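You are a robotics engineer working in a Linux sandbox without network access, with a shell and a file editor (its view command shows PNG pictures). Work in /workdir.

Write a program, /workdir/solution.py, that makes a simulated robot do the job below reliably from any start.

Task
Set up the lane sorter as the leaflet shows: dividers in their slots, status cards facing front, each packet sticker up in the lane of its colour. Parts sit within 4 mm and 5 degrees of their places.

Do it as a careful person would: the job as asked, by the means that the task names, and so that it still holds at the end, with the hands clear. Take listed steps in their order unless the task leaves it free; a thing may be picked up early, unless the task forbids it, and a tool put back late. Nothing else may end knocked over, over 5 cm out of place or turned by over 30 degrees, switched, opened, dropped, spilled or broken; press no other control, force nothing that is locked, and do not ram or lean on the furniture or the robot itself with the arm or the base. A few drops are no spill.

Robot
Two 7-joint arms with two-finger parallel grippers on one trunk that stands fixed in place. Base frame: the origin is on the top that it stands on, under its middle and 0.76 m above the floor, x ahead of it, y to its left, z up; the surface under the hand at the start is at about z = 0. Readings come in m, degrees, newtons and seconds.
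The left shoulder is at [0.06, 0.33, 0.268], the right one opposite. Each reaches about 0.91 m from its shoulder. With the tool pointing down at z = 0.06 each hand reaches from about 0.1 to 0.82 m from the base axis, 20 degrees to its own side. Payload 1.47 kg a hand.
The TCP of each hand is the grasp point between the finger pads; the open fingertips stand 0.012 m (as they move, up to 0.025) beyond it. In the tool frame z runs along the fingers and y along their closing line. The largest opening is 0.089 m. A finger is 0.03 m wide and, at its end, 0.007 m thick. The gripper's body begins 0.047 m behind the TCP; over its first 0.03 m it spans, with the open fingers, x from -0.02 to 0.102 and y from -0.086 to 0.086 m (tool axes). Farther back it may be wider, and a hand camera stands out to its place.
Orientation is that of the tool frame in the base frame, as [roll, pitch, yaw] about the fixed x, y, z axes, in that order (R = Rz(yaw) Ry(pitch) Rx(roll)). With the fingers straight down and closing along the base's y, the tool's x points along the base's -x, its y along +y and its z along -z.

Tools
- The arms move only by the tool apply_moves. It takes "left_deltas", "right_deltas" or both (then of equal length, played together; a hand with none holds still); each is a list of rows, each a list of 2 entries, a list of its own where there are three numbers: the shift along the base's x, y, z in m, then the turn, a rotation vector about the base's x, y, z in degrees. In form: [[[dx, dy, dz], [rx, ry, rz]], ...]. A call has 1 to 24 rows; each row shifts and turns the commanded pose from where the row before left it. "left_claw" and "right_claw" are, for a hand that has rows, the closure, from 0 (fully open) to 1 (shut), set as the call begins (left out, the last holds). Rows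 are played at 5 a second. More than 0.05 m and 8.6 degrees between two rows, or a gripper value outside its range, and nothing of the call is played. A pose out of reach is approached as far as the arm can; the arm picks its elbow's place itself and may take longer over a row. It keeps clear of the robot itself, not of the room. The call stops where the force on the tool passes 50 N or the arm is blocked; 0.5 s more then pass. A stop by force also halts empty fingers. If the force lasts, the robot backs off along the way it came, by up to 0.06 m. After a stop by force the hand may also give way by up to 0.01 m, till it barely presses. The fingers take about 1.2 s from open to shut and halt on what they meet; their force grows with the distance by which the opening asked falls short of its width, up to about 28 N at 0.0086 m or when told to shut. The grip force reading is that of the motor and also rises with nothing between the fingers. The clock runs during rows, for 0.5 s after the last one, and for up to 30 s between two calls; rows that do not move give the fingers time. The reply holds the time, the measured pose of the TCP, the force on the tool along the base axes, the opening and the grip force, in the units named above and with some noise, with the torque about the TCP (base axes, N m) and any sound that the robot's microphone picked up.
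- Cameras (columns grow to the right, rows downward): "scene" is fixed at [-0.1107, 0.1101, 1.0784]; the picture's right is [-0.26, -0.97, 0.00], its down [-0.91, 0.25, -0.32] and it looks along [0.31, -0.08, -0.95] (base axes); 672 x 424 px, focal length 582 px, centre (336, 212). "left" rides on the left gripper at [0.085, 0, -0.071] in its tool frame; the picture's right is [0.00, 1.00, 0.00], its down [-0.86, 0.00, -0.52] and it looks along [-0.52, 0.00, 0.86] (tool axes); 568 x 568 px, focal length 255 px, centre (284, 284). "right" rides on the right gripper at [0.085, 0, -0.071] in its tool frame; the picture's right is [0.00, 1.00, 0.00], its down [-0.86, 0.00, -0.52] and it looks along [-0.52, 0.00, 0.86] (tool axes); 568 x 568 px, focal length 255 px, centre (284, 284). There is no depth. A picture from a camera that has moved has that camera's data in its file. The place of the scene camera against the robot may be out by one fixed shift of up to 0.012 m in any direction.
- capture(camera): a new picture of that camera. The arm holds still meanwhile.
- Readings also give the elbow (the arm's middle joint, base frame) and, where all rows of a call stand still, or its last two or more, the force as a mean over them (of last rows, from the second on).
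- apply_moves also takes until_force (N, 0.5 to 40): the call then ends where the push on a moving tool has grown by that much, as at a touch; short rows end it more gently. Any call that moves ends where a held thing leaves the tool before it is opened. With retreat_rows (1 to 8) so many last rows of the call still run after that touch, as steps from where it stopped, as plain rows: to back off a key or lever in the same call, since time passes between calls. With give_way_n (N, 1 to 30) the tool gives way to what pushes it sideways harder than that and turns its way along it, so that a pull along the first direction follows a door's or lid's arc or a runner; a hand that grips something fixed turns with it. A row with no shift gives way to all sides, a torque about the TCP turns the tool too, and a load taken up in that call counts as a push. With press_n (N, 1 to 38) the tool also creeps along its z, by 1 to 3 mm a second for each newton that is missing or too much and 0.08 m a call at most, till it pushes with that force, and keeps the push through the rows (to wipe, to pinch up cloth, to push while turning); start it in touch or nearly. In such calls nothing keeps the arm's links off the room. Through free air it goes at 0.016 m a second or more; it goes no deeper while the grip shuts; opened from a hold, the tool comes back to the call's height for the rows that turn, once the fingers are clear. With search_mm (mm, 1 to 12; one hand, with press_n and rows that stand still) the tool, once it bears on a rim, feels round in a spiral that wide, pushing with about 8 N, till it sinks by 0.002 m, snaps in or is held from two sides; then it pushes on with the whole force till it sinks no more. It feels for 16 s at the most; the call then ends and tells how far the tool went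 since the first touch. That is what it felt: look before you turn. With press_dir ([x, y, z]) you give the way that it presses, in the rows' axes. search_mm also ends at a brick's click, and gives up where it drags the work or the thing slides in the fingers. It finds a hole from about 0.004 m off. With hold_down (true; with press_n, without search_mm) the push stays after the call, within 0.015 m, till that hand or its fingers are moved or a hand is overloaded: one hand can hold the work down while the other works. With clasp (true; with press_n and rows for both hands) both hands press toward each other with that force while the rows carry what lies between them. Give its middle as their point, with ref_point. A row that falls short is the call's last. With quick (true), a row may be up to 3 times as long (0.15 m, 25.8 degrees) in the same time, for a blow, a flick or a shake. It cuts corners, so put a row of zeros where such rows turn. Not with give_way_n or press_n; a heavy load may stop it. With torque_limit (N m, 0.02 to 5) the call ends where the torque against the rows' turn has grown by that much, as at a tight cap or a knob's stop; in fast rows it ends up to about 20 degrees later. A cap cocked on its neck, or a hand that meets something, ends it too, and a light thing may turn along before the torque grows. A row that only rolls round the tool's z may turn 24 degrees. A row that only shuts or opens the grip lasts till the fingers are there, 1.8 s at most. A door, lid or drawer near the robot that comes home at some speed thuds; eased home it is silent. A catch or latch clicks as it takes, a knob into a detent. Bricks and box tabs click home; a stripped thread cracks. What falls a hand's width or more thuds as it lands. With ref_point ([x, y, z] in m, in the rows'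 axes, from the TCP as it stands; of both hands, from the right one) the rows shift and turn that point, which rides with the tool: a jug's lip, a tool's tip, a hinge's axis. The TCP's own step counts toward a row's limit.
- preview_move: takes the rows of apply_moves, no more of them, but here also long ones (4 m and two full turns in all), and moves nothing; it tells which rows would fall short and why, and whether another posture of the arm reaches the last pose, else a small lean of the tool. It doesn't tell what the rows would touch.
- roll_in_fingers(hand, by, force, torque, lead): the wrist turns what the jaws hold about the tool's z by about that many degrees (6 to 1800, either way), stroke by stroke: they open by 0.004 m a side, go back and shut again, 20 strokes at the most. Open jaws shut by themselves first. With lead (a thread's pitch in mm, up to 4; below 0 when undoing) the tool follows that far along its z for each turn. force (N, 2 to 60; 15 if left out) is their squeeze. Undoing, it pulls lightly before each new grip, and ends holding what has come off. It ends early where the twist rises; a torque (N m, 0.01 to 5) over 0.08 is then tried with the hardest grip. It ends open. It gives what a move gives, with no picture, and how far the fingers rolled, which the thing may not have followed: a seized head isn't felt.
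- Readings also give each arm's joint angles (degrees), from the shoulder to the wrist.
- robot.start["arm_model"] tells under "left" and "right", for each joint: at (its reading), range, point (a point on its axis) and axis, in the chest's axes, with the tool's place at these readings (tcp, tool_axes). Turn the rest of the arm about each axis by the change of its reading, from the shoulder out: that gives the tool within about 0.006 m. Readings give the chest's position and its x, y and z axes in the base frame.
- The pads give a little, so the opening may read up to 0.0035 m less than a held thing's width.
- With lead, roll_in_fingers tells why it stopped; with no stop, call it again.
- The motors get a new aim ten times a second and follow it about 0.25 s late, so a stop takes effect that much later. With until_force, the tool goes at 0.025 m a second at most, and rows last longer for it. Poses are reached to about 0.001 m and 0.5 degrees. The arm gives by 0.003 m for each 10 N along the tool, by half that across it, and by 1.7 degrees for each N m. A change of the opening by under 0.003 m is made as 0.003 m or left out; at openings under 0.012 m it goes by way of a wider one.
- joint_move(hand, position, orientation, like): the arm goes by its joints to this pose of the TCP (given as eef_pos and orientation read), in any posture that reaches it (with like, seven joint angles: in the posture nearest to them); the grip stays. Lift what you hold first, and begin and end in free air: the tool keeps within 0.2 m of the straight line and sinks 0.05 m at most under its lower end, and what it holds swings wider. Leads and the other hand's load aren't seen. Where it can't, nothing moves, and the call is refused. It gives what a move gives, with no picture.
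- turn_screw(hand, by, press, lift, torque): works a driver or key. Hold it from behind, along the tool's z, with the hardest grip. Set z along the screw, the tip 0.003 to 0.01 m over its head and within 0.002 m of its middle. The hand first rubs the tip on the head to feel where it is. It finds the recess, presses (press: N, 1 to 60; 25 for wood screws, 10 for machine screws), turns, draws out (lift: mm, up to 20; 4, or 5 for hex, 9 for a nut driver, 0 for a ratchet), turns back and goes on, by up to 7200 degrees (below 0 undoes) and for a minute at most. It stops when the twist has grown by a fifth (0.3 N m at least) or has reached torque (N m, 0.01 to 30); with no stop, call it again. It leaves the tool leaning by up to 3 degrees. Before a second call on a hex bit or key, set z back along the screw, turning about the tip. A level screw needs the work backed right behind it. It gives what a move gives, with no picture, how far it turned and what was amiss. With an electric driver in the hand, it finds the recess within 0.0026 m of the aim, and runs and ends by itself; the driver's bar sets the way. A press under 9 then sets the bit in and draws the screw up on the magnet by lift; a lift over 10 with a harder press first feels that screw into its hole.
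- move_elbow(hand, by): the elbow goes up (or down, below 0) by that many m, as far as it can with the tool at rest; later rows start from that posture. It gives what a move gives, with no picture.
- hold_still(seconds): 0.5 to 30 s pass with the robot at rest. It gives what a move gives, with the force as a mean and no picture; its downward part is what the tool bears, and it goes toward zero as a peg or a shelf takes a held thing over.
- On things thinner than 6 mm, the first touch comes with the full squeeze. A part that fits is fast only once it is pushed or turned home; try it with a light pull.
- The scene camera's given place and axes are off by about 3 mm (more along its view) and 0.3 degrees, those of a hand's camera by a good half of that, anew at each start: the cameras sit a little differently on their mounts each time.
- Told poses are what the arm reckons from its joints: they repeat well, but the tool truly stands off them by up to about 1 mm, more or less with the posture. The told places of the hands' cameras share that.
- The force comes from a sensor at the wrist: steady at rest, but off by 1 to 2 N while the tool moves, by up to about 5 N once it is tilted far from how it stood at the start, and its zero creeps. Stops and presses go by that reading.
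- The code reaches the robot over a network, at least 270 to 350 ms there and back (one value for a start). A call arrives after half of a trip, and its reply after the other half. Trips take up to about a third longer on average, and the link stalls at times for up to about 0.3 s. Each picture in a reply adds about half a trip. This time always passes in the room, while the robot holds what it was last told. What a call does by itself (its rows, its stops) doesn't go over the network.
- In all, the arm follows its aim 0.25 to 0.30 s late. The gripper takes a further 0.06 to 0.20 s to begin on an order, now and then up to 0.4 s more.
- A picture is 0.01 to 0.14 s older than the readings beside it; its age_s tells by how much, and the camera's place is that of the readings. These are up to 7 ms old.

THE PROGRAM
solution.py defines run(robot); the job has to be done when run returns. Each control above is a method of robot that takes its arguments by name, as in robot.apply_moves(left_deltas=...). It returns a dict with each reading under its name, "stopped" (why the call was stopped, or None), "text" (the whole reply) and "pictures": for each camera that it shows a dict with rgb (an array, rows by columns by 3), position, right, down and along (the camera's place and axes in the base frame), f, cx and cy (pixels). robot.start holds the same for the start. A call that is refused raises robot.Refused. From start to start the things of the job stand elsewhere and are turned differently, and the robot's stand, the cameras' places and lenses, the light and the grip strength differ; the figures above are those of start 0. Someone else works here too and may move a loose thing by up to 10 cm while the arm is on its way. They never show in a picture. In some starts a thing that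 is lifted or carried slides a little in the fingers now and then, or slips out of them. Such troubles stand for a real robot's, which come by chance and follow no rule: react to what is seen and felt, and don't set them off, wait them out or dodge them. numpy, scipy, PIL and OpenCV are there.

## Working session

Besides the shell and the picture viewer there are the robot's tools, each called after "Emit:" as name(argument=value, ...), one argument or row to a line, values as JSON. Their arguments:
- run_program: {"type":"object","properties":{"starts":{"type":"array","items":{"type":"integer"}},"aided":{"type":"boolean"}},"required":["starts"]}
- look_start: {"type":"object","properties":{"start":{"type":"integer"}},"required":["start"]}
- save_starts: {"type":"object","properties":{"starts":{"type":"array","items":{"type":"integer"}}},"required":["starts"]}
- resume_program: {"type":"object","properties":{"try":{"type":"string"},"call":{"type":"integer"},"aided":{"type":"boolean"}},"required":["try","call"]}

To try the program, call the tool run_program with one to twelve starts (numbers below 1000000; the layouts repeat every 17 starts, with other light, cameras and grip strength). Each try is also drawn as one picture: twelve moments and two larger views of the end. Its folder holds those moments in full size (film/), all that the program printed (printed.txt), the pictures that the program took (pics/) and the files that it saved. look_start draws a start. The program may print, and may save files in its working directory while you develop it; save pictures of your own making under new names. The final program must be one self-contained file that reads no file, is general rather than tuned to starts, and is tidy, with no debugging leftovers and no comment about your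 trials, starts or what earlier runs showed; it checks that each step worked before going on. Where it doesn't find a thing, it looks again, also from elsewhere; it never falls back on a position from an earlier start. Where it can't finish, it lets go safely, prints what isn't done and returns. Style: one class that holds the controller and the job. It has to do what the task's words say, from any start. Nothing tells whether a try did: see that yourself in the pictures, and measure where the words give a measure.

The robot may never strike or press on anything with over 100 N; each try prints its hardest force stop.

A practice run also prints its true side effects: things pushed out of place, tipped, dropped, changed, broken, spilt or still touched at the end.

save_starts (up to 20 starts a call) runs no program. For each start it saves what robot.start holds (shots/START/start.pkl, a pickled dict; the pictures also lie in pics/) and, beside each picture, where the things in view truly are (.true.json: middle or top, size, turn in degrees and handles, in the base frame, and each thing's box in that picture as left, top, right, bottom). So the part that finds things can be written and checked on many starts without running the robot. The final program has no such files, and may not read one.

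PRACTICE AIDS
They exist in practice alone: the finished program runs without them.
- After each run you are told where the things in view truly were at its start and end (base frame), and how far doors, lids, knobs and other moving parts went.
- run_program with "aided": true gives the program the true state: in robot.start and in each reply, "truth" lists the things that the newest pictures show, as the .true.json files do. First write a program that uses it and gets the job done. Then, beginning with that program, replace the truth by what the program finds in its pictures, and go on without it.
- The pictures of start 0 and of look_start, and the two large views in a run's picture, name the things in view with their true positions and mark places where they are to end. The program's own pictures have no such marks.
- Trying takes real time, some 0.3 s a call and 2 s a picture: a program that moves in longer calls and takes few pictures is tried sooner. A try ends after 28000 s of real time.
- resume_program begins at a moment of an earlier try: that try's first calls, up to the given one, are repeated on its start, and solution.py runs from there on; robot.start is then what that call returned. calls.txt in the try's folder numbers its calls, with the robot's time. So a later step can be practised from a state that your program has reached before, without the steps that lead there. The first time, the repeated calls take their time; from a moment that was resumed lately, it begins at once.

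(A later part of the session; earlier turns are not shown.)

Emit:
run_program(
  starts=[27,44,112,129,146,163,155,156,166,167,168,162],
  aided=true,
)

```text
start 27: the program ran to its end; ended at 874 s after 623 calls; force stops 0; side effects: none; picture: runs/054_start27/film.png
truly, at the start (base frame, m): lane sorter base middle [0.157, -0.162, 0.053], turned -176.0 degrees; short lane divider middle [0.355, 0.205, 0.042], turned -92.0 degrees; short lane divider middle [0.354, 0.16, 0.042], turned -92.0 degrees; short lane divider middle [0.353, 0.115, 0.042], turned -92.0 degrees; yellow status card middle [0.326, 0.043, 0.039], turned -92.0 degrees; blue status card middle [0.426, 0.04, 0.039], turned -92.0 degrees; green status card middle [0.276, 0.044, 0.039], turned -92.0 degrees; red status card middle [0.376, 0.041, 0.039], turned -92.0 degrees; yellow-stickered packet middle [0.426, -0.627, 0.024], turned -96.0 degrees; blue-stickered packet middle [0.279, -0.526, 0.02], turned -96.0 degrees; red-stickered packet middle [0.435, -0.541, 0.027], turned -96.0 degrees; lane sorter leaflet middle [0.535, -0.235, 0.133], turned -90.0 degrees; packing slip middle [0.898, -0.345, 0.117], its own corners [[0.841, -0.315, 0.114], [0.841, -0.375, 0.114], [0.955, -0.375, 0.117], [0.955, -0.315, 0.117]], 100% lying open; crumpled green bag middle [0.74, -0.534, 0.03], turned -104.0 degrees; rolled grey bag middle [0.838, -0.225, 0.005], turned -79.0 degrees; battered carton middle [0.993, -0.173, 0.218], turned -49.0 degrees
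truly, at the end (base frame, m): lane sorter base middle [0.222, -0.144, 0.053], turned 137.0 degrees; short lane divider middle [0.292, -0.208, 0.047], turned 137.0 degrees; short lane divider middle [0.223, -0.143, 0.047], turned 137.0 degrees; short lane divider middle [0.154, -0.078, 0.047], turned 137.0 degrees; yellow status card middle [0.269, -0.304, 0.105], turned 137.0 degrees; blue status card middle [0.2, -0.238, 0.105], turned 137.0 degrees; green status card middle [0.131, -0.173, 0.105], turned 136.0 degrees; red status card middle [0.062, -0.108, 0.105], turned 137.0 degrees; yellow-stickered packet middle [0.327, -0.24, 0.034], turned 137.0 degrees; blue-stickered packet middle [0.259, -0.175, 0.03], turned 137.0 degrees; green-stickered packet middle [0.189, -0.11, 0.032], turned 137.0 degrees; red-stickered packet middle [0.12, -0.045, 0.037], turned 137.0 degrees; tall carton middle [0.317, 0.545, 0.143], turned -97.0 degrees; left end divider middle [0.445, 0.294, 0.045], turned -91.0 degrees; packet tray middle [0.353, -0.576, 0.007], turned -96.0 degrees; status card middle [0.388, -0.785, 0.033], turned -90.0 degrees
Lanes from left to right: yellow, blue, green, red
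The yellow card did not come to rest in its seat; lifting it again.
The yellow card did not come to rest in its seat; lifting it again.
The blue card: it does not stand ready for the left hand.
The green card: it does not stand ready for the left hand.
The green card does not sit right yet.
The red card did not come to rest in its seat; lifting it again.
The blue packet: it slipped out of the fingers.
The lane sorter is set up.

start 44: the program ran to its end; ended at 780 s after 505 calls; force stops 0; side effects: none; picture: runs/054_start44/film.png
truly, at the start (base frame, m): lane sorter base middle [0.157, -0.162, 0.053], turned -176.0 degrees; short lane divider middle [0.355, 0.205, 0.042], turned -92.0 degrees; short lane divider middle [0.354, 0.16, 0.042], turned -92.0 degrees; short lane divider middle [0.353, 0.115, 0.042], turned -92.0 degrees; yellow status card middle [0.326, 0.043, 0.039], turned -92.0 degrees; blue status card middle [0.426, 0.04, 0.039], turned -92.0 degrees; green status card middle [0.276, 0.044, 0.039], turned -92.0 degrees; red status card middle [0.376, 0.041, 0.039], turned -92.0 degrees; yellow-stickered packet middle [0.426, -0.627, 0.024], turned -96.0 degrees; blue-stickered packet middle [0.279, -0.526, 0.02], turned -96.0 degrees; green-stickered packet middle [0.271, -0.611, 0.022], turned -96.0 degrees; red-stickered packet middle [0.435, -0.541, 0.027], turned -96.0 degrees; status card middle [0.188, -0.785, 0.033], turned -90.0 degrees; in-progress sign stand middle [0.249, -0.785, 0.026], turned -90.0 degrees; lane sorter leaflet middle [0.535, -0.235, 0.133], turned -90.0 degrees; status card middle [0.388, -0.785, 0.033], turned -90.0 degrees
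truly, at the end (base frame, m): lane sorter base middle [0.23, -0.143, 0.053], turned 131.0 degrees; short lane divider middle [0.292, -0.215, 0.047], turned 131.0 degrees; short lane divider middle [0.23, -0.143, 0.047], turned 131.0 degrees; short lane divider middle [0.168, -0.072, 0.047], turned 131.0 degrees; yellow status card middle [0.26, -0.307, 0.105], turned 131.0 degrees; blue status card middle [0.197, -0.235, 0.105], turned 131.0 degrees; green status card middle [0.135, -0.163, 0.105], turned 131.0 degrees; red status card middle [0.073, -0.091, 0.105], turned 131.0 degrees; yellow-stickered packet middle [0.324, -0.25, 0.034], turned 131.0 degrees; blue-stickered packet middle [0.262, -0.179, 0.03], turned 131.0 degrees; green-stickered packet middle [0.2, -0.108, 0.032], turned 131.0 degrees; red-stickered packet middle [0.137, -0.035, 0.037], turned 131.0 degrees; tall carton middle [0.317, 0.545, 0.143], turned -97.0 degrees; left end divider middle [0.445, 0.294, 0.045], turned -91.0 degrees; packet tray middle [0.353, -0.576, 0.007], turned -96.0 degrees; status card middle [0.388, -0.785, 0.033], turned -90.0 degrees
Lanes from left to right: yellow, blue, green, red
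The lane sorter is set up.

start 112: the program ran to its end; ended at 784 s after 539 calls; force stops 0; side effects: none; picture: runs/054_start112/film.png
truly, at the start (base frame, m): lane sorter base middle [0.157, -0.162, 0.053], turned -176.0 degrees; short lane divider middle [0.355, 0.205, 0.042], turned -92.0 degrees; short lane divider middle [0.354, 0.16, 0.042], turned -92.0 degrees; short lane divider middle [0.353, 0.115, 0.042], turned -92.0 degrees; yellow status card middle [0.326, 0.043, 0.039], turned -92.0 degrees; blue status card middle [0.426, 0.04, 0.039], turned -92.0 degrees; green status card middle [0.276, 0.044, 0.039], turned -92.0 degrees; red status card middle [0.376, 0.041, 0.039], turned -92.0 degrees; yellow-stickered packet middle [0.426, -0.627, 0.024], turned -96.0 degrees; blue-stickered packet middle [0.279, -0.526, 0.02], turned -96.0 degrees; green-stickered packet middle [0.271, -0.611, 0.022], turned -96.0 degrees; red-stickered packet middle [0.435, -0.541, 0.027], turned -96.0 degrees; lane sorter leaflet middle [0.535, -0.235, 0.133], turned -90.0 degrees; packing slip middle [0.898, -0.345, 0.117], its own corners [[0.841, -0.315, 0.114], [0.841, -0.375, 0.114], [0.955, -0.375, 0.117], [0.955, -0.315, 0.117]], 100% lying open; crumpled green bag middle [0.74, -0.534, 0.03], turned -104.0 degrees; divider rack middle [0.352, 0.11, 0.014], turned -92.0 degrees
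truly, at the end (base frame, m): lane sorter base middle [0.226, -0.146, 0.053], turned 135.0 degrees; short lane divider middle [0.294, -0.211, 0.047], turned 135.0 degrees; short lane divider middle [0.226, -0.145, 0.047], turned 135.0 degrees; short lane divider middle [0.16, -0.078, 0.047], turned 135.0 degrees; yellow status card middle [0.267, -0.305, 0.105], turned 135.0 degrees; blue status card middle [0.201, -0.239, 0.105], turned 136.0 degrees; green status card middle [0.133, -0.171, 0.105], turned 135.0 degrees; red status card middle [0.066, -0.105, 0.105], turned 135.0 degrees; yellow-stickered packet middle [0.329, -0.245, 0.034], turned 135.0 degrees; blue-stickered packet middle [0.261, -0.177, 0.03], turned 135.0 degrees; green-stickered packet middle [0.193, -0.111, 0.032], turned 135.0 degrees; red-stickered packet middle [0.127, -0.044, 0.037], turned 135.0 degrees; big yellow-taped carton middle [0.552, 0.547, 0.387], turned -102.0 degrees; tall carton middle [0.317, 0.545, 0.143], turned -97.0 degrees; left end divider middle [0.445, 0.294, 0.045], turned -91.0 degrees; packet tray middle [0.353, -0.576, 0.007], turned -96.0 degrees
Lanes from left to right: yellow, blue, green, red
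The blue card: it does not stand ready for the left hand.
The green card: it does not stand ready for the left hand.
The lane sorter is set up.

start 129: the program ran to its end; ended at 776 s after 558 calls; force stops 0; side effects: none; picture: runs/054_start129/film.png
truly, at the start (base frame, m): lane sorter base middle [0.157, -0.162, 0.053], turned -176.0 degrees; short lane divider middle [0.355, 0.205, 0.042], turned -92.0 degrees; short lane divider middle [0.354, 0.16, 0.042], turned -92.0 degrees; short lane divider middle [0.353, 0.115, 0.042], turned -92.0 degrees; yellow status card middle [0.326, 0.043, 0.039], turned -92.0 degrees; blue status card middle [0.426, 0.04, 0.039], turned -92.0 degrees; green status card middle [0.276, 0.044, 0.039], turned -92.0 degrees; red status card middle [0.376, 0.041, 0.039], turned -92.0 degrees; yellow-stickered packet middle [0.426, -0.627, 0.024], turned -96.0 degrees; blue-stickered packet middle [0.279, -0.526, 0.02], turned -96.0 degrees; green-stickered packet middle [0.271, -0.611, 0.022], turned -96.0 degrees; red-stickered packet middle [0.435, -0.541, 0.027], turned -96.0 degrees; lane sorter leaflet middle [0.535, -0.235, 0.133], turned -90.0 degrees; packing slip middle [0.898, -0.345, 0.117], its own corners [[0.841, -0.315, 0.114], [0.841, -0.375, 0.114], [0.955, -0.375, 0.117], [0.955, -0.315, 0.117]], 100% lying open; crumpled green bag middle [0.74, -0.534, 0.03], turned -104.0 degrees; rolled grey bag middle [0.838, -0.225, 0.005], turned -79.0 degrees
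truly, at the end (base frame, m): lane sorter base middle [0.223, -0.145, 0.053], turned 137.0 degrees; short lane divider middle [0.293, -0.209, 0.047], turned 137.0 degrees; short lane divider middle [0.224, -0.144, 0.047], turned 137.0 degrees; short lane divider middle [0.155, -0.079, 0.047], turned 137.0 degrees; yellow status card middle [0.27, -0.304, 0.105], turned 137.0 degrees; blue status card middle [0.201, -0.239, 0.105], turned 137.0 degrees; green status card middle [0.131, -0.175, 0.105], turned 137.0 degrees; red status card middle [0.062, -0.11, 0.105], turned 137.0 degrees; yellow-stickered packet middle [0.328, -0.241, 0.034], turned 137.0 degrees; blue-stickered packet middle [0.259, -0.176, 0.03], turned 137.0 degrees; green-stickered packet middle [0.189, -0.111, 0.032], turned 137.0 degrees; red-stickered packet middle [0.12, -0.046, 0.037], turned 137.0 degrees; tall carton middle [0.317, 0.545, 0.143], turned -97.0 degrees; left end divider middle [0.445, 0.294, 0.045], turned -91.0 degrees; packet tray middle [0.353, -0.576, 0.007], turned -96.0 degrees; status card middle [0.388, -0.785, 0.033], turned -90.0 degrees
Lanes from left to right: yellow, blue, green, red
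The blue card: it does not stand ready for the left hand.
The green card: it does not stand ready for the left hand.
The green card did not come to rest in its seat; lifting it again.
The green card did not come to rest in its seat; lifting it again.
The lane sorter is set up.

start 146: the program ran to its end; ended at 805 s after 570 calls; force stops 0; side effects: none; picture: runs/054_start146/film.png
truly, at the start (base frame, m): lane sorter base middle [0.157, -0.162, 0.053], turned -176.0 degrees; short lane divider middle [0.355, 0.205, 0.042], turned -92.0 degrees; short lane divider middle [0.354, 0.16, 0.042], turned -92.0 degrees; short lane divider middle [0.353, 0.115, 0.042], turned -92.0 degrees; yellow status card middle [0.326, 0.043, 0.039], turned -92.0 degrees; blue status card middle [0.426, 0.04, 0.039], turned -92.0 degrees; green status card middle [0.276, 0.044, 0.039], turned -92.0 degrees; red status card middle [0.376, 0.041, 0.039], turned -92.0 degrees; yellow-stickered packet middle [0.426, -0.627, 0.024], turned -96.0 degrees; blue-stickered packet middle [0.279, -0.526, 0.02], turned -96.0 degrees; green-stickered packet middle [0.271, -0.611, 0.022], turned -96.0 degrees; red-stickered packet middle [0.435, -0.541, 0.027], turned -96.0 degrees; lane sorter leaflet middle [0.535, -0.235, 0.133], turned -90.0 degrees; packing slip middle [0.898, -0.345, 0.117], its own corners [[0.841, -0.315, 0.114], [0.841, -0.375, 0.114], [0.955, -0.375, 0.117], [0.955, -0.315, 0.117]], 100% lying open; crumpled green bag middle [0.74, -0.534, 0.03], turned -104.0 degrees; rolled grey bag middle [0.838, -0.225, 0.005], turned -79.0 degrees
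truly, at the end (base frame, m): lane sorter base middle [0.226, -0.146, 0.053], turned 136.0 degrees; short lane divider middle [0.293, -0.213, 0.047], turned 136.0 degrees; short lane divider middle [0.227, -0.146, 0.047], turned 136.0 degrees; short lane divider middle [0.159, -0.079, 0.047], turned 136.0 degrees; yellow status card middle [0.268, -0.307, 0.105], turned 135.0 degrees; blue status card middle [0.201, -0.239, 0.105], turned 136.0 degrees; green status card middle [0.132, -0.173, 0.105], turned 136.0 degrees; red status card middle [0.065, -0.107, 0.105], turned 136.0 degrees; yellow-stickered packet middle [0.328, -0.245, 0.034], turned 136.0 degrees; blue-stickered packet middle [0.261, -0.178, 0.03], turned 135.0 degrees; green-stickered packet middle [0.193, -0.112, 0.032], turned 136.0 degrees; big yellow-taped carton middle [0.552, 0.547, 0.387], turned -102.0 degrees; tall carton middle [0.317, 0.545, 0.143], turned -97.0 degrees; left end divider middle [0.445, 0.294, 0.045], turned -91.0 degrees; packet tray middle [0.353, -0.576, 0.007], turned -96.0 degrees; status card middle [0.388, -0.785, 0.033], turned -90.0 degrees
Lanes from left to right: yellow, blue, green, red
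The divider 1 does not sit right yet.
The blue card: it does not stand ready for the left hand.
The green card: it does not stand ready for the left hand.
The lane sorter is set up.

start 163: the program ran to its end; ended at 745 s after 526 calls; force stops 0; side effects: none; picture: runs/054_start163/film.png
truly, at the start (base frame, m): lane sorter base middle [0.157, -0.162, 0.053], turned -176.0 degrees; short lane divider middle [0.355, 0.205, 0.042], turned -92.0 degrees; short lane divider middle [0.354, 0.16, 0.042], turned -92.0 degrees; short lane divider middle [0.353, 0.115, 0.042], turned -92.0 degrees; yellow status card middle [0.326, 0.043, 0.039], turned -92.0 degrees; blue status card middle [0.426, 0.04, 0.039], turned -92.0 degrees; green status card middle [0.276, 0.044, 0.039], turned -92.0 degrees; red status card middle [0.376, 0.041, 0.039], turned -92.0 degrees; yellow-stickered packet middle [0.426, -0.627, 0.024], turned -96.0 degrees; blue-stickered packet middle [0.279, -0.526, 0.02], turned -96.0 degrees; green-stickered packet middle [0.271, -0.611, 0.022], turned -96.0 degrees; red-stickered packet middle [0.435, -0.541, 0.027], turned -96.0 degrees; lane sorter leaflet middle [0.535, -0.235, 0.133], turned -90.0 degrees; packing slip middle [0.898, -0.345, 0.117], its own corners [[0.841, -0.315, 0.114], [0.841, -0.375, 0.114], [0.955, -0.375, 0.117], [0.955, -0.315, 0.117]], 100% lying open; crumpled green bag middle [0.74, -0.534, 0.03], turned -104.0 degrees; rolled grey bag middle [0.838, -0.225, 0.005], turned -79.0 degrees
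truly, at the end (base frame, m): lane sorter base middle [0.23, -0.146, 0.053], turned 131.0 degrees; short lane divider middle [0.294, -0.216, 0.047], turned 131.0 degrees; short lane divider middle [0.231, -0.145, 0.047], turned 132.0 degrees; short lane divider middle [0.168, -0.074, 0.047], turned 132.0 degrees; yellow status card middle [0.262, -0.309, 0.105], turned 131.0 degrees; blue status card middle [0.198, -0.238, 0.105], turned 131.0 degrees; green status card middle [0.136, -0.167, 0.105], turned 131.0 degrees; red status card middle [0.073, -0.096, 0.105], turned 132.0 degrees; yellow-stickered packet middle [0.326, -0.252, 0.034], turned 132.0 degrees; blue-stickered packet middle [0.263, -0.181, 0.03], turned 132.0 degrees; green-stickered packet middle [0.201, -0.109, 0.032], turned 132.0 degrees; red-stickered packet middle [0.137, -0.038, 0.037], turned 132.0 degrees; big yellow-taped carton middle [0.552, 0.547, 0.387], turned -102.0 degrees; tall carton middle [0.317, 0.545, 0.143], turned -97.0 degrees; left end divider middle [0.445, 0.294, 0.045], turned -91.0 degrees; packet tray middle [0.353, -0.576, 0.007], turned -96.0 degrees
Lanes from left to right: yellow, blue, green, red
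The green card did not come to rest in its seat; lifting it again.
The blue packet: it does not stand ready for the right hand.
The lane sorter is set up.

start 155: the program ran to its end; ended at 1797 s after 954 calls; force stops 0; side effects: stand pending was pushed out of place; sorter divider3 is still touched; picture: runs/054_start155/film.png
truly, at the start (base frame, m): lane sorter base middle [0.278, -0.149, 0.053], turned -83.0 degrees; short lane divider middle [0.273, 0.308, 0.042], turned -91.0 degrees; short lane divider middle [0.273, 0.263, 0.042], turned -91.0 degrees; short lane divider middle [0.272, 0.218, 0.042], turned -91.0 degrees; yellow status card middle [0.246, 0.145, 0.039], turned -91.0 degrees; blue status card middle [0.346, 0.144, 0.039], turned -91.0 degrees; green status card middle [0.196, 0.146, 0.039], turned -91.0 degrees; red status card middle [0.296, 0.144, 0.039], turned -91.0 degrees; yellow-stickered packet middle [0.457, -0.522, 0.024], turned -87.0 degrees; blue-stickered packet middle [0.297, -0.444, 0.02], turned -87.0 degrees; green-stickered packet middle [0.301, -0.53, 0.022], turned -87.0 degrees; red-stickered packet middle [0.452, -0.436, 0.027], turned -87.0 degrees; lane sorter leaflet middle [0.526, -0.122, 0.133], turned -95.0 degrees; divider rack middle [0.272, 0.213, 0.014], turned -91.0 degrees; packet tray middle [0.377, -0.483, 0.007], turned -87.0 degrees; status card middle [0.602, 0.278, 0.033], turned -91.0 degrees
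truly, at the end (base frame, m): lane sorter base middle [0.278, -0.149, 0.053], turned -83.0 degrees; short lane divider middle [0.273, 0.308, 0.042], turned -91.0 degrees; short lane divider middle [0.273, 0.263, 0.042], turned -91.0 degrees; short lane divider middle [0.283, -0.602, 0.368], turned -80.0 degrees; yellow status card middle [0.246, 0.145, 0.039], turned -91.0 degrees; blue status card middle [0.346, 0.144, 0.039], turned -91.0 degrees; green status card middle [0.196, 0.146, 0.039], turned -91.0 degrees; red status card middle [0.296, 0.144, 0.039], turned -91.0 degrees; yellow-stickered packet middle [0.457, -0.522, 0.024], turned -87.0 degrees; blue-stickered packet middle [0.297, -0.444, 0.02], turned -87.0 degrees; green-stickered packet middle [0.301, -0.53, 0.022], turned -87.0 degrees; red-stickered packet middle [0.452, -0.436, 0.027], turned -87.0 degrees; status card middle [0.388, -0.685, 0.033], turned -90.0 degrees; status card middle [0.188, -0.685, 0.033], turned -90.0 degrees; divider rack middle [0.272, 0.213, 0.014], turned -91.0 degrees; in-progress sign stand middle [0.249, -0.685, 0.026], turned -90.0 degrees
Lanes from left to right: yellow, blue, green, red
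The divider 1: it slipped out of the fingers.
The divider 1: it slipped out of the fingers.
The divider 1: the grip missed.
The divider 1: it is not to be found.
The divider 1: the grip missed.
The divider 1: the grip missed.
The divider 1: it is not to be found.
The divider 1: the grip missed.
The divider 1: the grip missed.
The divider 1: it needed more room.
The divider 1: it needed more room.
The divider 1: it is not to be found.
Stopped: the divider 1 will not go to its seat.
Not done: divider 1, divider 2, divider 3, yellow card, blue card, green card, red card, red packet, yellow packet, green packet, blue packet

start 156: the program ran to its end; ended at 680 s after 511 calls; force stops 0; side effects: none; picture: runs/054_start156/film.png
truly, at the start (base frame, m): lane sorter base middle [0.314, 0.071, 0.053], turned -85.0 degrees; short lane divider middle [0.34, 0.505, 0.042], turned -90.0 degrees; short lane divider middle [0.34, 0.46, 0.042], turned -90.0 degrees; short lane divider middle [0.34, 0.415, 0.042], turned -90.0 degrees; yellow status card middle [0.315, 0.342, 0.039], turned -90.0 degrees; blue status card middle [0.415, 0.342, 0.039], turned -90.0 degrees; green status card middle [0.265, 0.342, 0.039], turned -90.0 degrees; red status card middle [0.365, 0.342, 0.039], turned -90.0 degrees; yellow-stickered packet middle [0.462, -0.339, 0.024], turned -97.0 degrees; blue-stickered packet middle [0.318, -0.235, 0.02], turned -97.0 degrees; green-stickered packet middle [0.308, -0.321, 0.022], turned -97.0 degrees; red-stickered packet middle [0.473, -0.254, 0.027], turned -97.0 degrees; lane sorter leaflet middle [0.549, 0.065, 0.133], turned -88.0 degrees; divider rack middle [0.34, 0.41, 0.014], turned -90.0 degrees; packet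 tray middle [0.39, -0.287, 0.007], turned -97.0 degrees
truly, at the end (base frame, m): lane sorter base middle [0.314, 0.071, 0.053], turned -85.0 degrees; short lane divider middle [0.305, 0.165, 0.047], turned -85.0 degrees; short lane divider middle [0.312, 0.07, 0.047], turned -85.0 degrees; short lane divider middle [0.322, -0.024, 0.047], turned -85.0 degrees; yellow status card middle [0.386, 0.22, 0.105], turned -85.0 degrees; blue status card middle [0.394, 0.126, 0.105], turned -85.0 degrees; green status card middle [0.402, 0.031, 0.105], turned -85.0 degrees; red status card middle [0.411, -0.063, 0.105], turned -85.0 degrees; yellow-stickered packet middle [0.3, 0.213, 0.034], turned -85.0 degrees; blue-stickered packet middle [0.309, 0.118, 0.03], turned -85.0 degrees; green-stickered packet middle [0.317, 0.024, 0.032], turned -85.0 degrees; red-stickered packet middle [0.325, -0.071, 0.037], turned -85.0 degrees; status card middle [0.238, -0.485, 0.033], turned -90.0 degrees; in-progress sign stand middle [0.299, -0.485, 0.026], turned -90.0 degrees; status card middle [0.438, -0.485, 0.033], turned -90.0 degrees; divider rack middle [0.339, 0.41, 0.014], turned -90.0 degrees
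Lanes from left to right: yellow, blue, green, red
The red card does not sit right yet.
The red card does not sit right yet.
The lane sorter is set up.

start 166: the program ran to its end; ended at 731 s after 506 calls; force stops 0; side effects: none; picture: runs/054_start166/film.png
truly, at the start (base frame, m): lane sorter base middle [0.199, 0.01, 0.053], turned 99.0 degrees; short lane divider middle [0.34, 0.455, 0.042], turned -90.0 degrees; short lane divider middle [0.34, 0.41, 0.042], turned -90.0 degrees; short lane divider middle [0.34, 0.365, 0.042], turned -90.0 degrees; yellow status card middle [0.315, 0.292, 0.039], turned -90.0 degrees; blue status card middle [0.415, 0.292, 0.039], turned -90.0 degrees; green status card middle [0.265, 0.292, 0.039], turned -90.0 degrees; red status card middle [0.365, 0.292, 0.039], turned -90.0 degrees; yellow-stickered packet middle [0.442, -0.385, 0.024], turned -91.0 degrees; blue-stickered packet middle [0.287, -0.298, 0.02], turned -91.0 degrees; green-stickered packet middle [0.286, -0.383, 0.022], turned -91.0 degrees; red-stickered packet middle [0.443, -0.299, 0.027], turned -91.0 degrees; lane sorter leaflet middle [0.513, 0.001, 0.133], turned -101.0 degrees; divider rack middle [0.34, 0.36, 0.014], turned -90.0 degrees; left end divider middle [0.495, 0.544, 0.045], turned -91.0 degrees; status card middle [0.652, 0.429, 0.033], turned -91.0 degrees
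truly, at the end (base frame, m): lane sorter base middle [0.199, 0.01, 0.053], turned 99.0 degrees; short lane divider middle [0.213, -0.083, 0.047], turned 99.0 degrees; short lane divider middle [0.199, 0.01, 0.047], turned 99.0 degrees; short lane divider middle [0.184, 0.104, 0.047], turned 99.0 degrees; yellow status card middle [0.137, -0.144, 0.105], turned 99.0 degrees; blue status card middle [0.123, -0.05, 0.105], turned 99.0 degrees; green status card middle [0.108, 0.044, 0.105], turned 99.0 degrees; red status card middle [0.093, 0.138, 0.105], turned 99.0 degrees; yellow-stickered packet middle [0.222, -0.13, 0.034], turned 99.0 degrees; blue-stickered packet middle [0.208, -0.037, 0.03], turned 99.0 degrees; green-stickered packet middle [0.194, 0.057, 0.032], turned 99.0 degrees; red-stickered packet middle [0.179, 0.151, 0.037], turned 99.0 degrees; status card middle [0.238, -0.535, 0.033], turned -90.0 degrees; in-progress sign stand middle [0.299, -0.535, 0.026], turned -90.0 degrees; status card middle [0.438, -0.535, 0.033], turned -90.0 degrees; divider rack middle [0.339, 0.36, 0.014], turned -90.0 degrees
Lanes from left to right: yellow, blue, green, red
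The divider 2: it slipped out of the fingers.
The green card did not come to rest in its seat; lifting it again.
The red card did not come to rest in its seat; lifting it again.
The lane sorter is set up.

start 167: the program ran to its end; ended at 746 s after 509 calls; force stops 0; side effects: none; picture: runs/054_start167/film.png
truly, at the start (base frame, m): lane sorter base middle [0.26, -0.043, 0.053], turned 104.0 degrees; short lane divider middle [0.29, 0.405, 0.042], turned -90.0 degrees; short lane divider middle [0.29, 0.36, 0.042], turned -90.0 degrees; short lane divider middle [0.29, 0.315, 0.042], turned -90.0 degrees; yellow status card middle [0.265, 0.242, 0.039], turned -90.0 degrees; blue status card middle [0.365, 0.242, 0.039], turned -90.0 degrees; green status card middle [0.215, 0.242, 0.039], turned -90.0 degrees; red status card middle [0.315, 0.242, 0.039], turned -90.0 degrees; yellow-stickered packet middle [0.458, -0.431, 0.024], turned -89.0 degrees; blue-stickered packet middle [0.301, -0.347, 0.02], turned -89.0 degrees; green-stickered packet middle [0.302, -0.433, 0.022], turned -89.0 degrees; red-stickered packet middle [0.457, -0.345, 0.027], turned -89.0 degrees; lane sorter leaflet middle [0.529, -0.006, 0.133], turned -94.0 degrees; divider rack middle [0.29, 0.31, 0.014], turned -90.0 degrees; status card middle [0.602, 0.378, 0.033], turned -91.0 degrees; packet tray middle [0.379, -0.389, 0.007], turned -89.0 degrees
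truly, at the end (base frame, m): lane sorter base middle [0.26, -0.043, 0.053], turned 104.0 degrees; short lane divider middle [0.285, -0.135, 0.047], turned 104.0 degrees; short lane divider middle [0.262, -0.043, 0.047], turned 104.0 degrees; short lane divider middle [0.238, 0.049, 0.047], turned 104.0 degrees; yellow status card middle [0.214, -0.201, 0.105], turned 104.0 degrees; blue status card middle [0.191, -0.109, 0.105], turned 104.0 degrees; green status card middle [0.166, -0.018, 0.105], turned 104.0 degrees; red status card middle [0.144, 0.073, 0.105], turned 104.0 degrees; yellow-stickered packet middle [0.297, -0.181, 0.034], turned 105.0 degrees; blue-stickered packet middle [0.273, -0.09, 0.03], turned 104.0 degrees; green-stickered packet middle [0.251, 0.003, 0.032], turned 104.0 degrees; red-stickered packet middle [0.226, 0.096, 0.037], turned 105.0 degrees; status card middle [0.388, -0.585, 0.033], turned -90.0 degrees; status card middle [0.188, -0.585, 0.033], turned -90.0 degrees; divider rack middle [0.289, 0.31, 0.014], turned -90.0 degrees; in-progress sign stand middle [0.249, -0.585, 0.026], turned -90.0 degrees
Lanes from left to right: yellow, blue, green, red
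The green card did not come to rest in its seat; lifting it again.
The green card did not come to rest in its seat; lifting it again.
The green card did not come to rest in its seat; lifting it again.
The yellow packet: it slipped out of the fingers.
The lane sorter is set up.

start 168: the program ran to its end; ended at 677 s after 523 calls; force stops 0; side effects: none; picture: runs/054_start168/film.png
truly, at the start (base frame, m): lane sorter base middle [0.224, 0.056, 0.053], turned -109.0 degrees; short lane divider middle [0.322, 0.504, 0.042], turned -89.0 degrees; short lane divider middle [0.323, 0.459, 0.042], turned -89.0 degrees; short lane divider middle [0.323, 0.414, 0.042], turned -89.0 degrees; yellow status card middle [0.299, 0.341, 0.039], turned -89.0 degrees; blue status card middle [0.399, 0.342, 0.039], turned -89.0 degrees; green status card middle [0.249, 0.34, 0.039], turned -89.0 degrees; red status card middle [0.349, 0.341, 0.039], turned -89.0 degrees; yellow-stickered packet middle [0.39, -0.34, 0.024], turned -95.0 degrees; blue-stickered packet middle [0.242, -0.242, 0.02], turned -95.0 degrees; green-stickered packet middle [0.235, -0.327, 0.022], turned -95.0 degrees; red-stickered packet middle [0.397, -0.254, 0.027], turned -95.0 degrees; lane sorter leaflet middle [0.539, 0.055, 0.133], turned -90.0 degrees; left end divider middle [0.495, 0.594, 0.045], turned -91.0 degrees; divider rack middle [0.323, 0.409, 0.014], turned -89.0 degrees; tall carton middle [0.367, 0.845, 0.143], turned -97.0 degrees
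truly, at the end (base frame, m): lane sorter base middle [0.224, 0.056, 0.053], turned -109.0 degrees; short lane divider middle [0.254, 0.146, 0.047], turned -109.0 degrees; short lane divider middle [0.224, 0.056, 0.047], turned -109.0 degrees; short lane divider middle [0.192, -0.034, 0.047], turned -109.0 degrees; yellow status card middle [0.35, 0.162, 0.105], turned -109.0 degrees; blue status card middle [0.32, 0.074, 0.105], turned -109.0 degrees; green status card middle [0.289, -0.016, 0.105], turned -109.0 degrees; red status card middle [0.257, -0.106, 0.105], turned -109.0 degrees; yellow-stickered packet middle [0.269, 0.191, 0.034], turned -109.0 degrees; blue-stickered packet middle [0.238, 0.101, 0.03], turned -110.0 degrees; green-stickered packet middle [0.207, 0.012, 0.032], turned -109.0 degrees; red-stickered packet middle [0.176, -0.078, 0.037], turned -109.0 degrees; status card middle [0.238, -0.485, 0.033], turned -90.0 degrees; in-progress sign stand middle [0.299, -0.485, 0.026], turned -90.0 degrees; status card middle [0.438, -0.485, 0.033], turned -90.0 degrees; divider rack middle [0.325, 0.409, 0.014], turned -89.0 degrees
Lanes from left to right: yellow, blue, green, red
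The divider 2: it slipped out of the fingers.
The blue card: it slipped out of the fingers.
The lane sorter is set up.

start 162: the program ran to its end; ended at 651 s after 471 calls; force stops 0; side effects: none; picture: runs/054_start162/film.png
truly, at the start (base frame, m): lane sorter base middle [0.271, 0.013, 0.053], turned 123.0 degrees; short lane divider middle [0.34, 0.455, 0.042], turned -90.0 degrees; short lane divider middle [0.34, 0.41, 0.042], turned -90.0 degrees; short lane divider middle [0.34, 0.365, 0.042], turned -90.0 degrees; yellow status card middle [0.315, 0.292, 0.039], turned -90.0 degrees; blue status card middle [0.415, 0.292, 0.039], turned -90.0 degrees; green status card middle [0.265, 0.292, 0.039], turned -90.0 degrees; red status card middle [0.365, 0.292, 0.039], turned -90.0 degrees; yellow-stickered packet middle [0.463, -0.357, 0.024], turned -90.0 degrees; blue-stickered packet middle [0.307, -0.271, 0.02], turned -90.0 degrees; green-stickered packet middle [0.307, -0.357, 0.022], turned -90.0 degrees; red-stickered packet middle [0.463, -0.271, 0.027], turned -90.0 degrees; divider rack middle [0.34, 0.36, 0.014], turned -90.0 degrees; lane sorter leaflet middle [0.581, 0.035, 0.133], turned -87.0 degrees; left end divider middle [0.495, 0.544, 0.045], turned -91.0 degrees; packet tray middle [0.385, -0.314, 0.007], turned -90.0 degrees
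truly, at the end (base frame, m): lane sorter base middle [0.271, 0.013, 0.053], turned 123.0 degrees; short lane divider middle [0.324, -0.065, 0.047], turned 123.0 degrees; short lane divider middle [0.272, 0.014, 0.047], turned 124.0 degrees; short lane divider middle [0.22, 0.093, 0.047], turned 123.0 degrees; yellow status card middle [0.28, -0.153, 0.105], turned 123.0 degrees; blue status card middle [0.227, -0.073, 0.105], turned 123.0 degrees; green status card middle [0.175, 0.006, 0.105], turned 123.0 degrees; red status card middle [0.123, 0.085, 0.105], turned 124.0 degrees; yellow-stickered packet middle [0.352, -0.104, 0.034], turned 123.0 degrees; blue-stickered packet middle [0.299, -0.025, 0.03], turned 123.0 degrees; green-stickered packet middle [0.246, 0.054, 0.032], turned 123.0 degrees; red-stickered packet middle [0.195, 0.134, 0.037], turned 124.0 degrees; status card middle [0.238, -0.535, 0.033], turned -90.0 degrees; in-progress sign stand middle [0.299, -0.535, 0.026], turned -90.0 degrees; status card middle [0.438, -0.535, 0.033], turned -90.0 degrees; divider rack middle [0.34, 0.36, 0.014], turned -90.0 degrees
Lanes from left to right: yellow, blue, green, red
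The blue packet: it does not stand ready for the right hand.
The lane sorter is set up.
```

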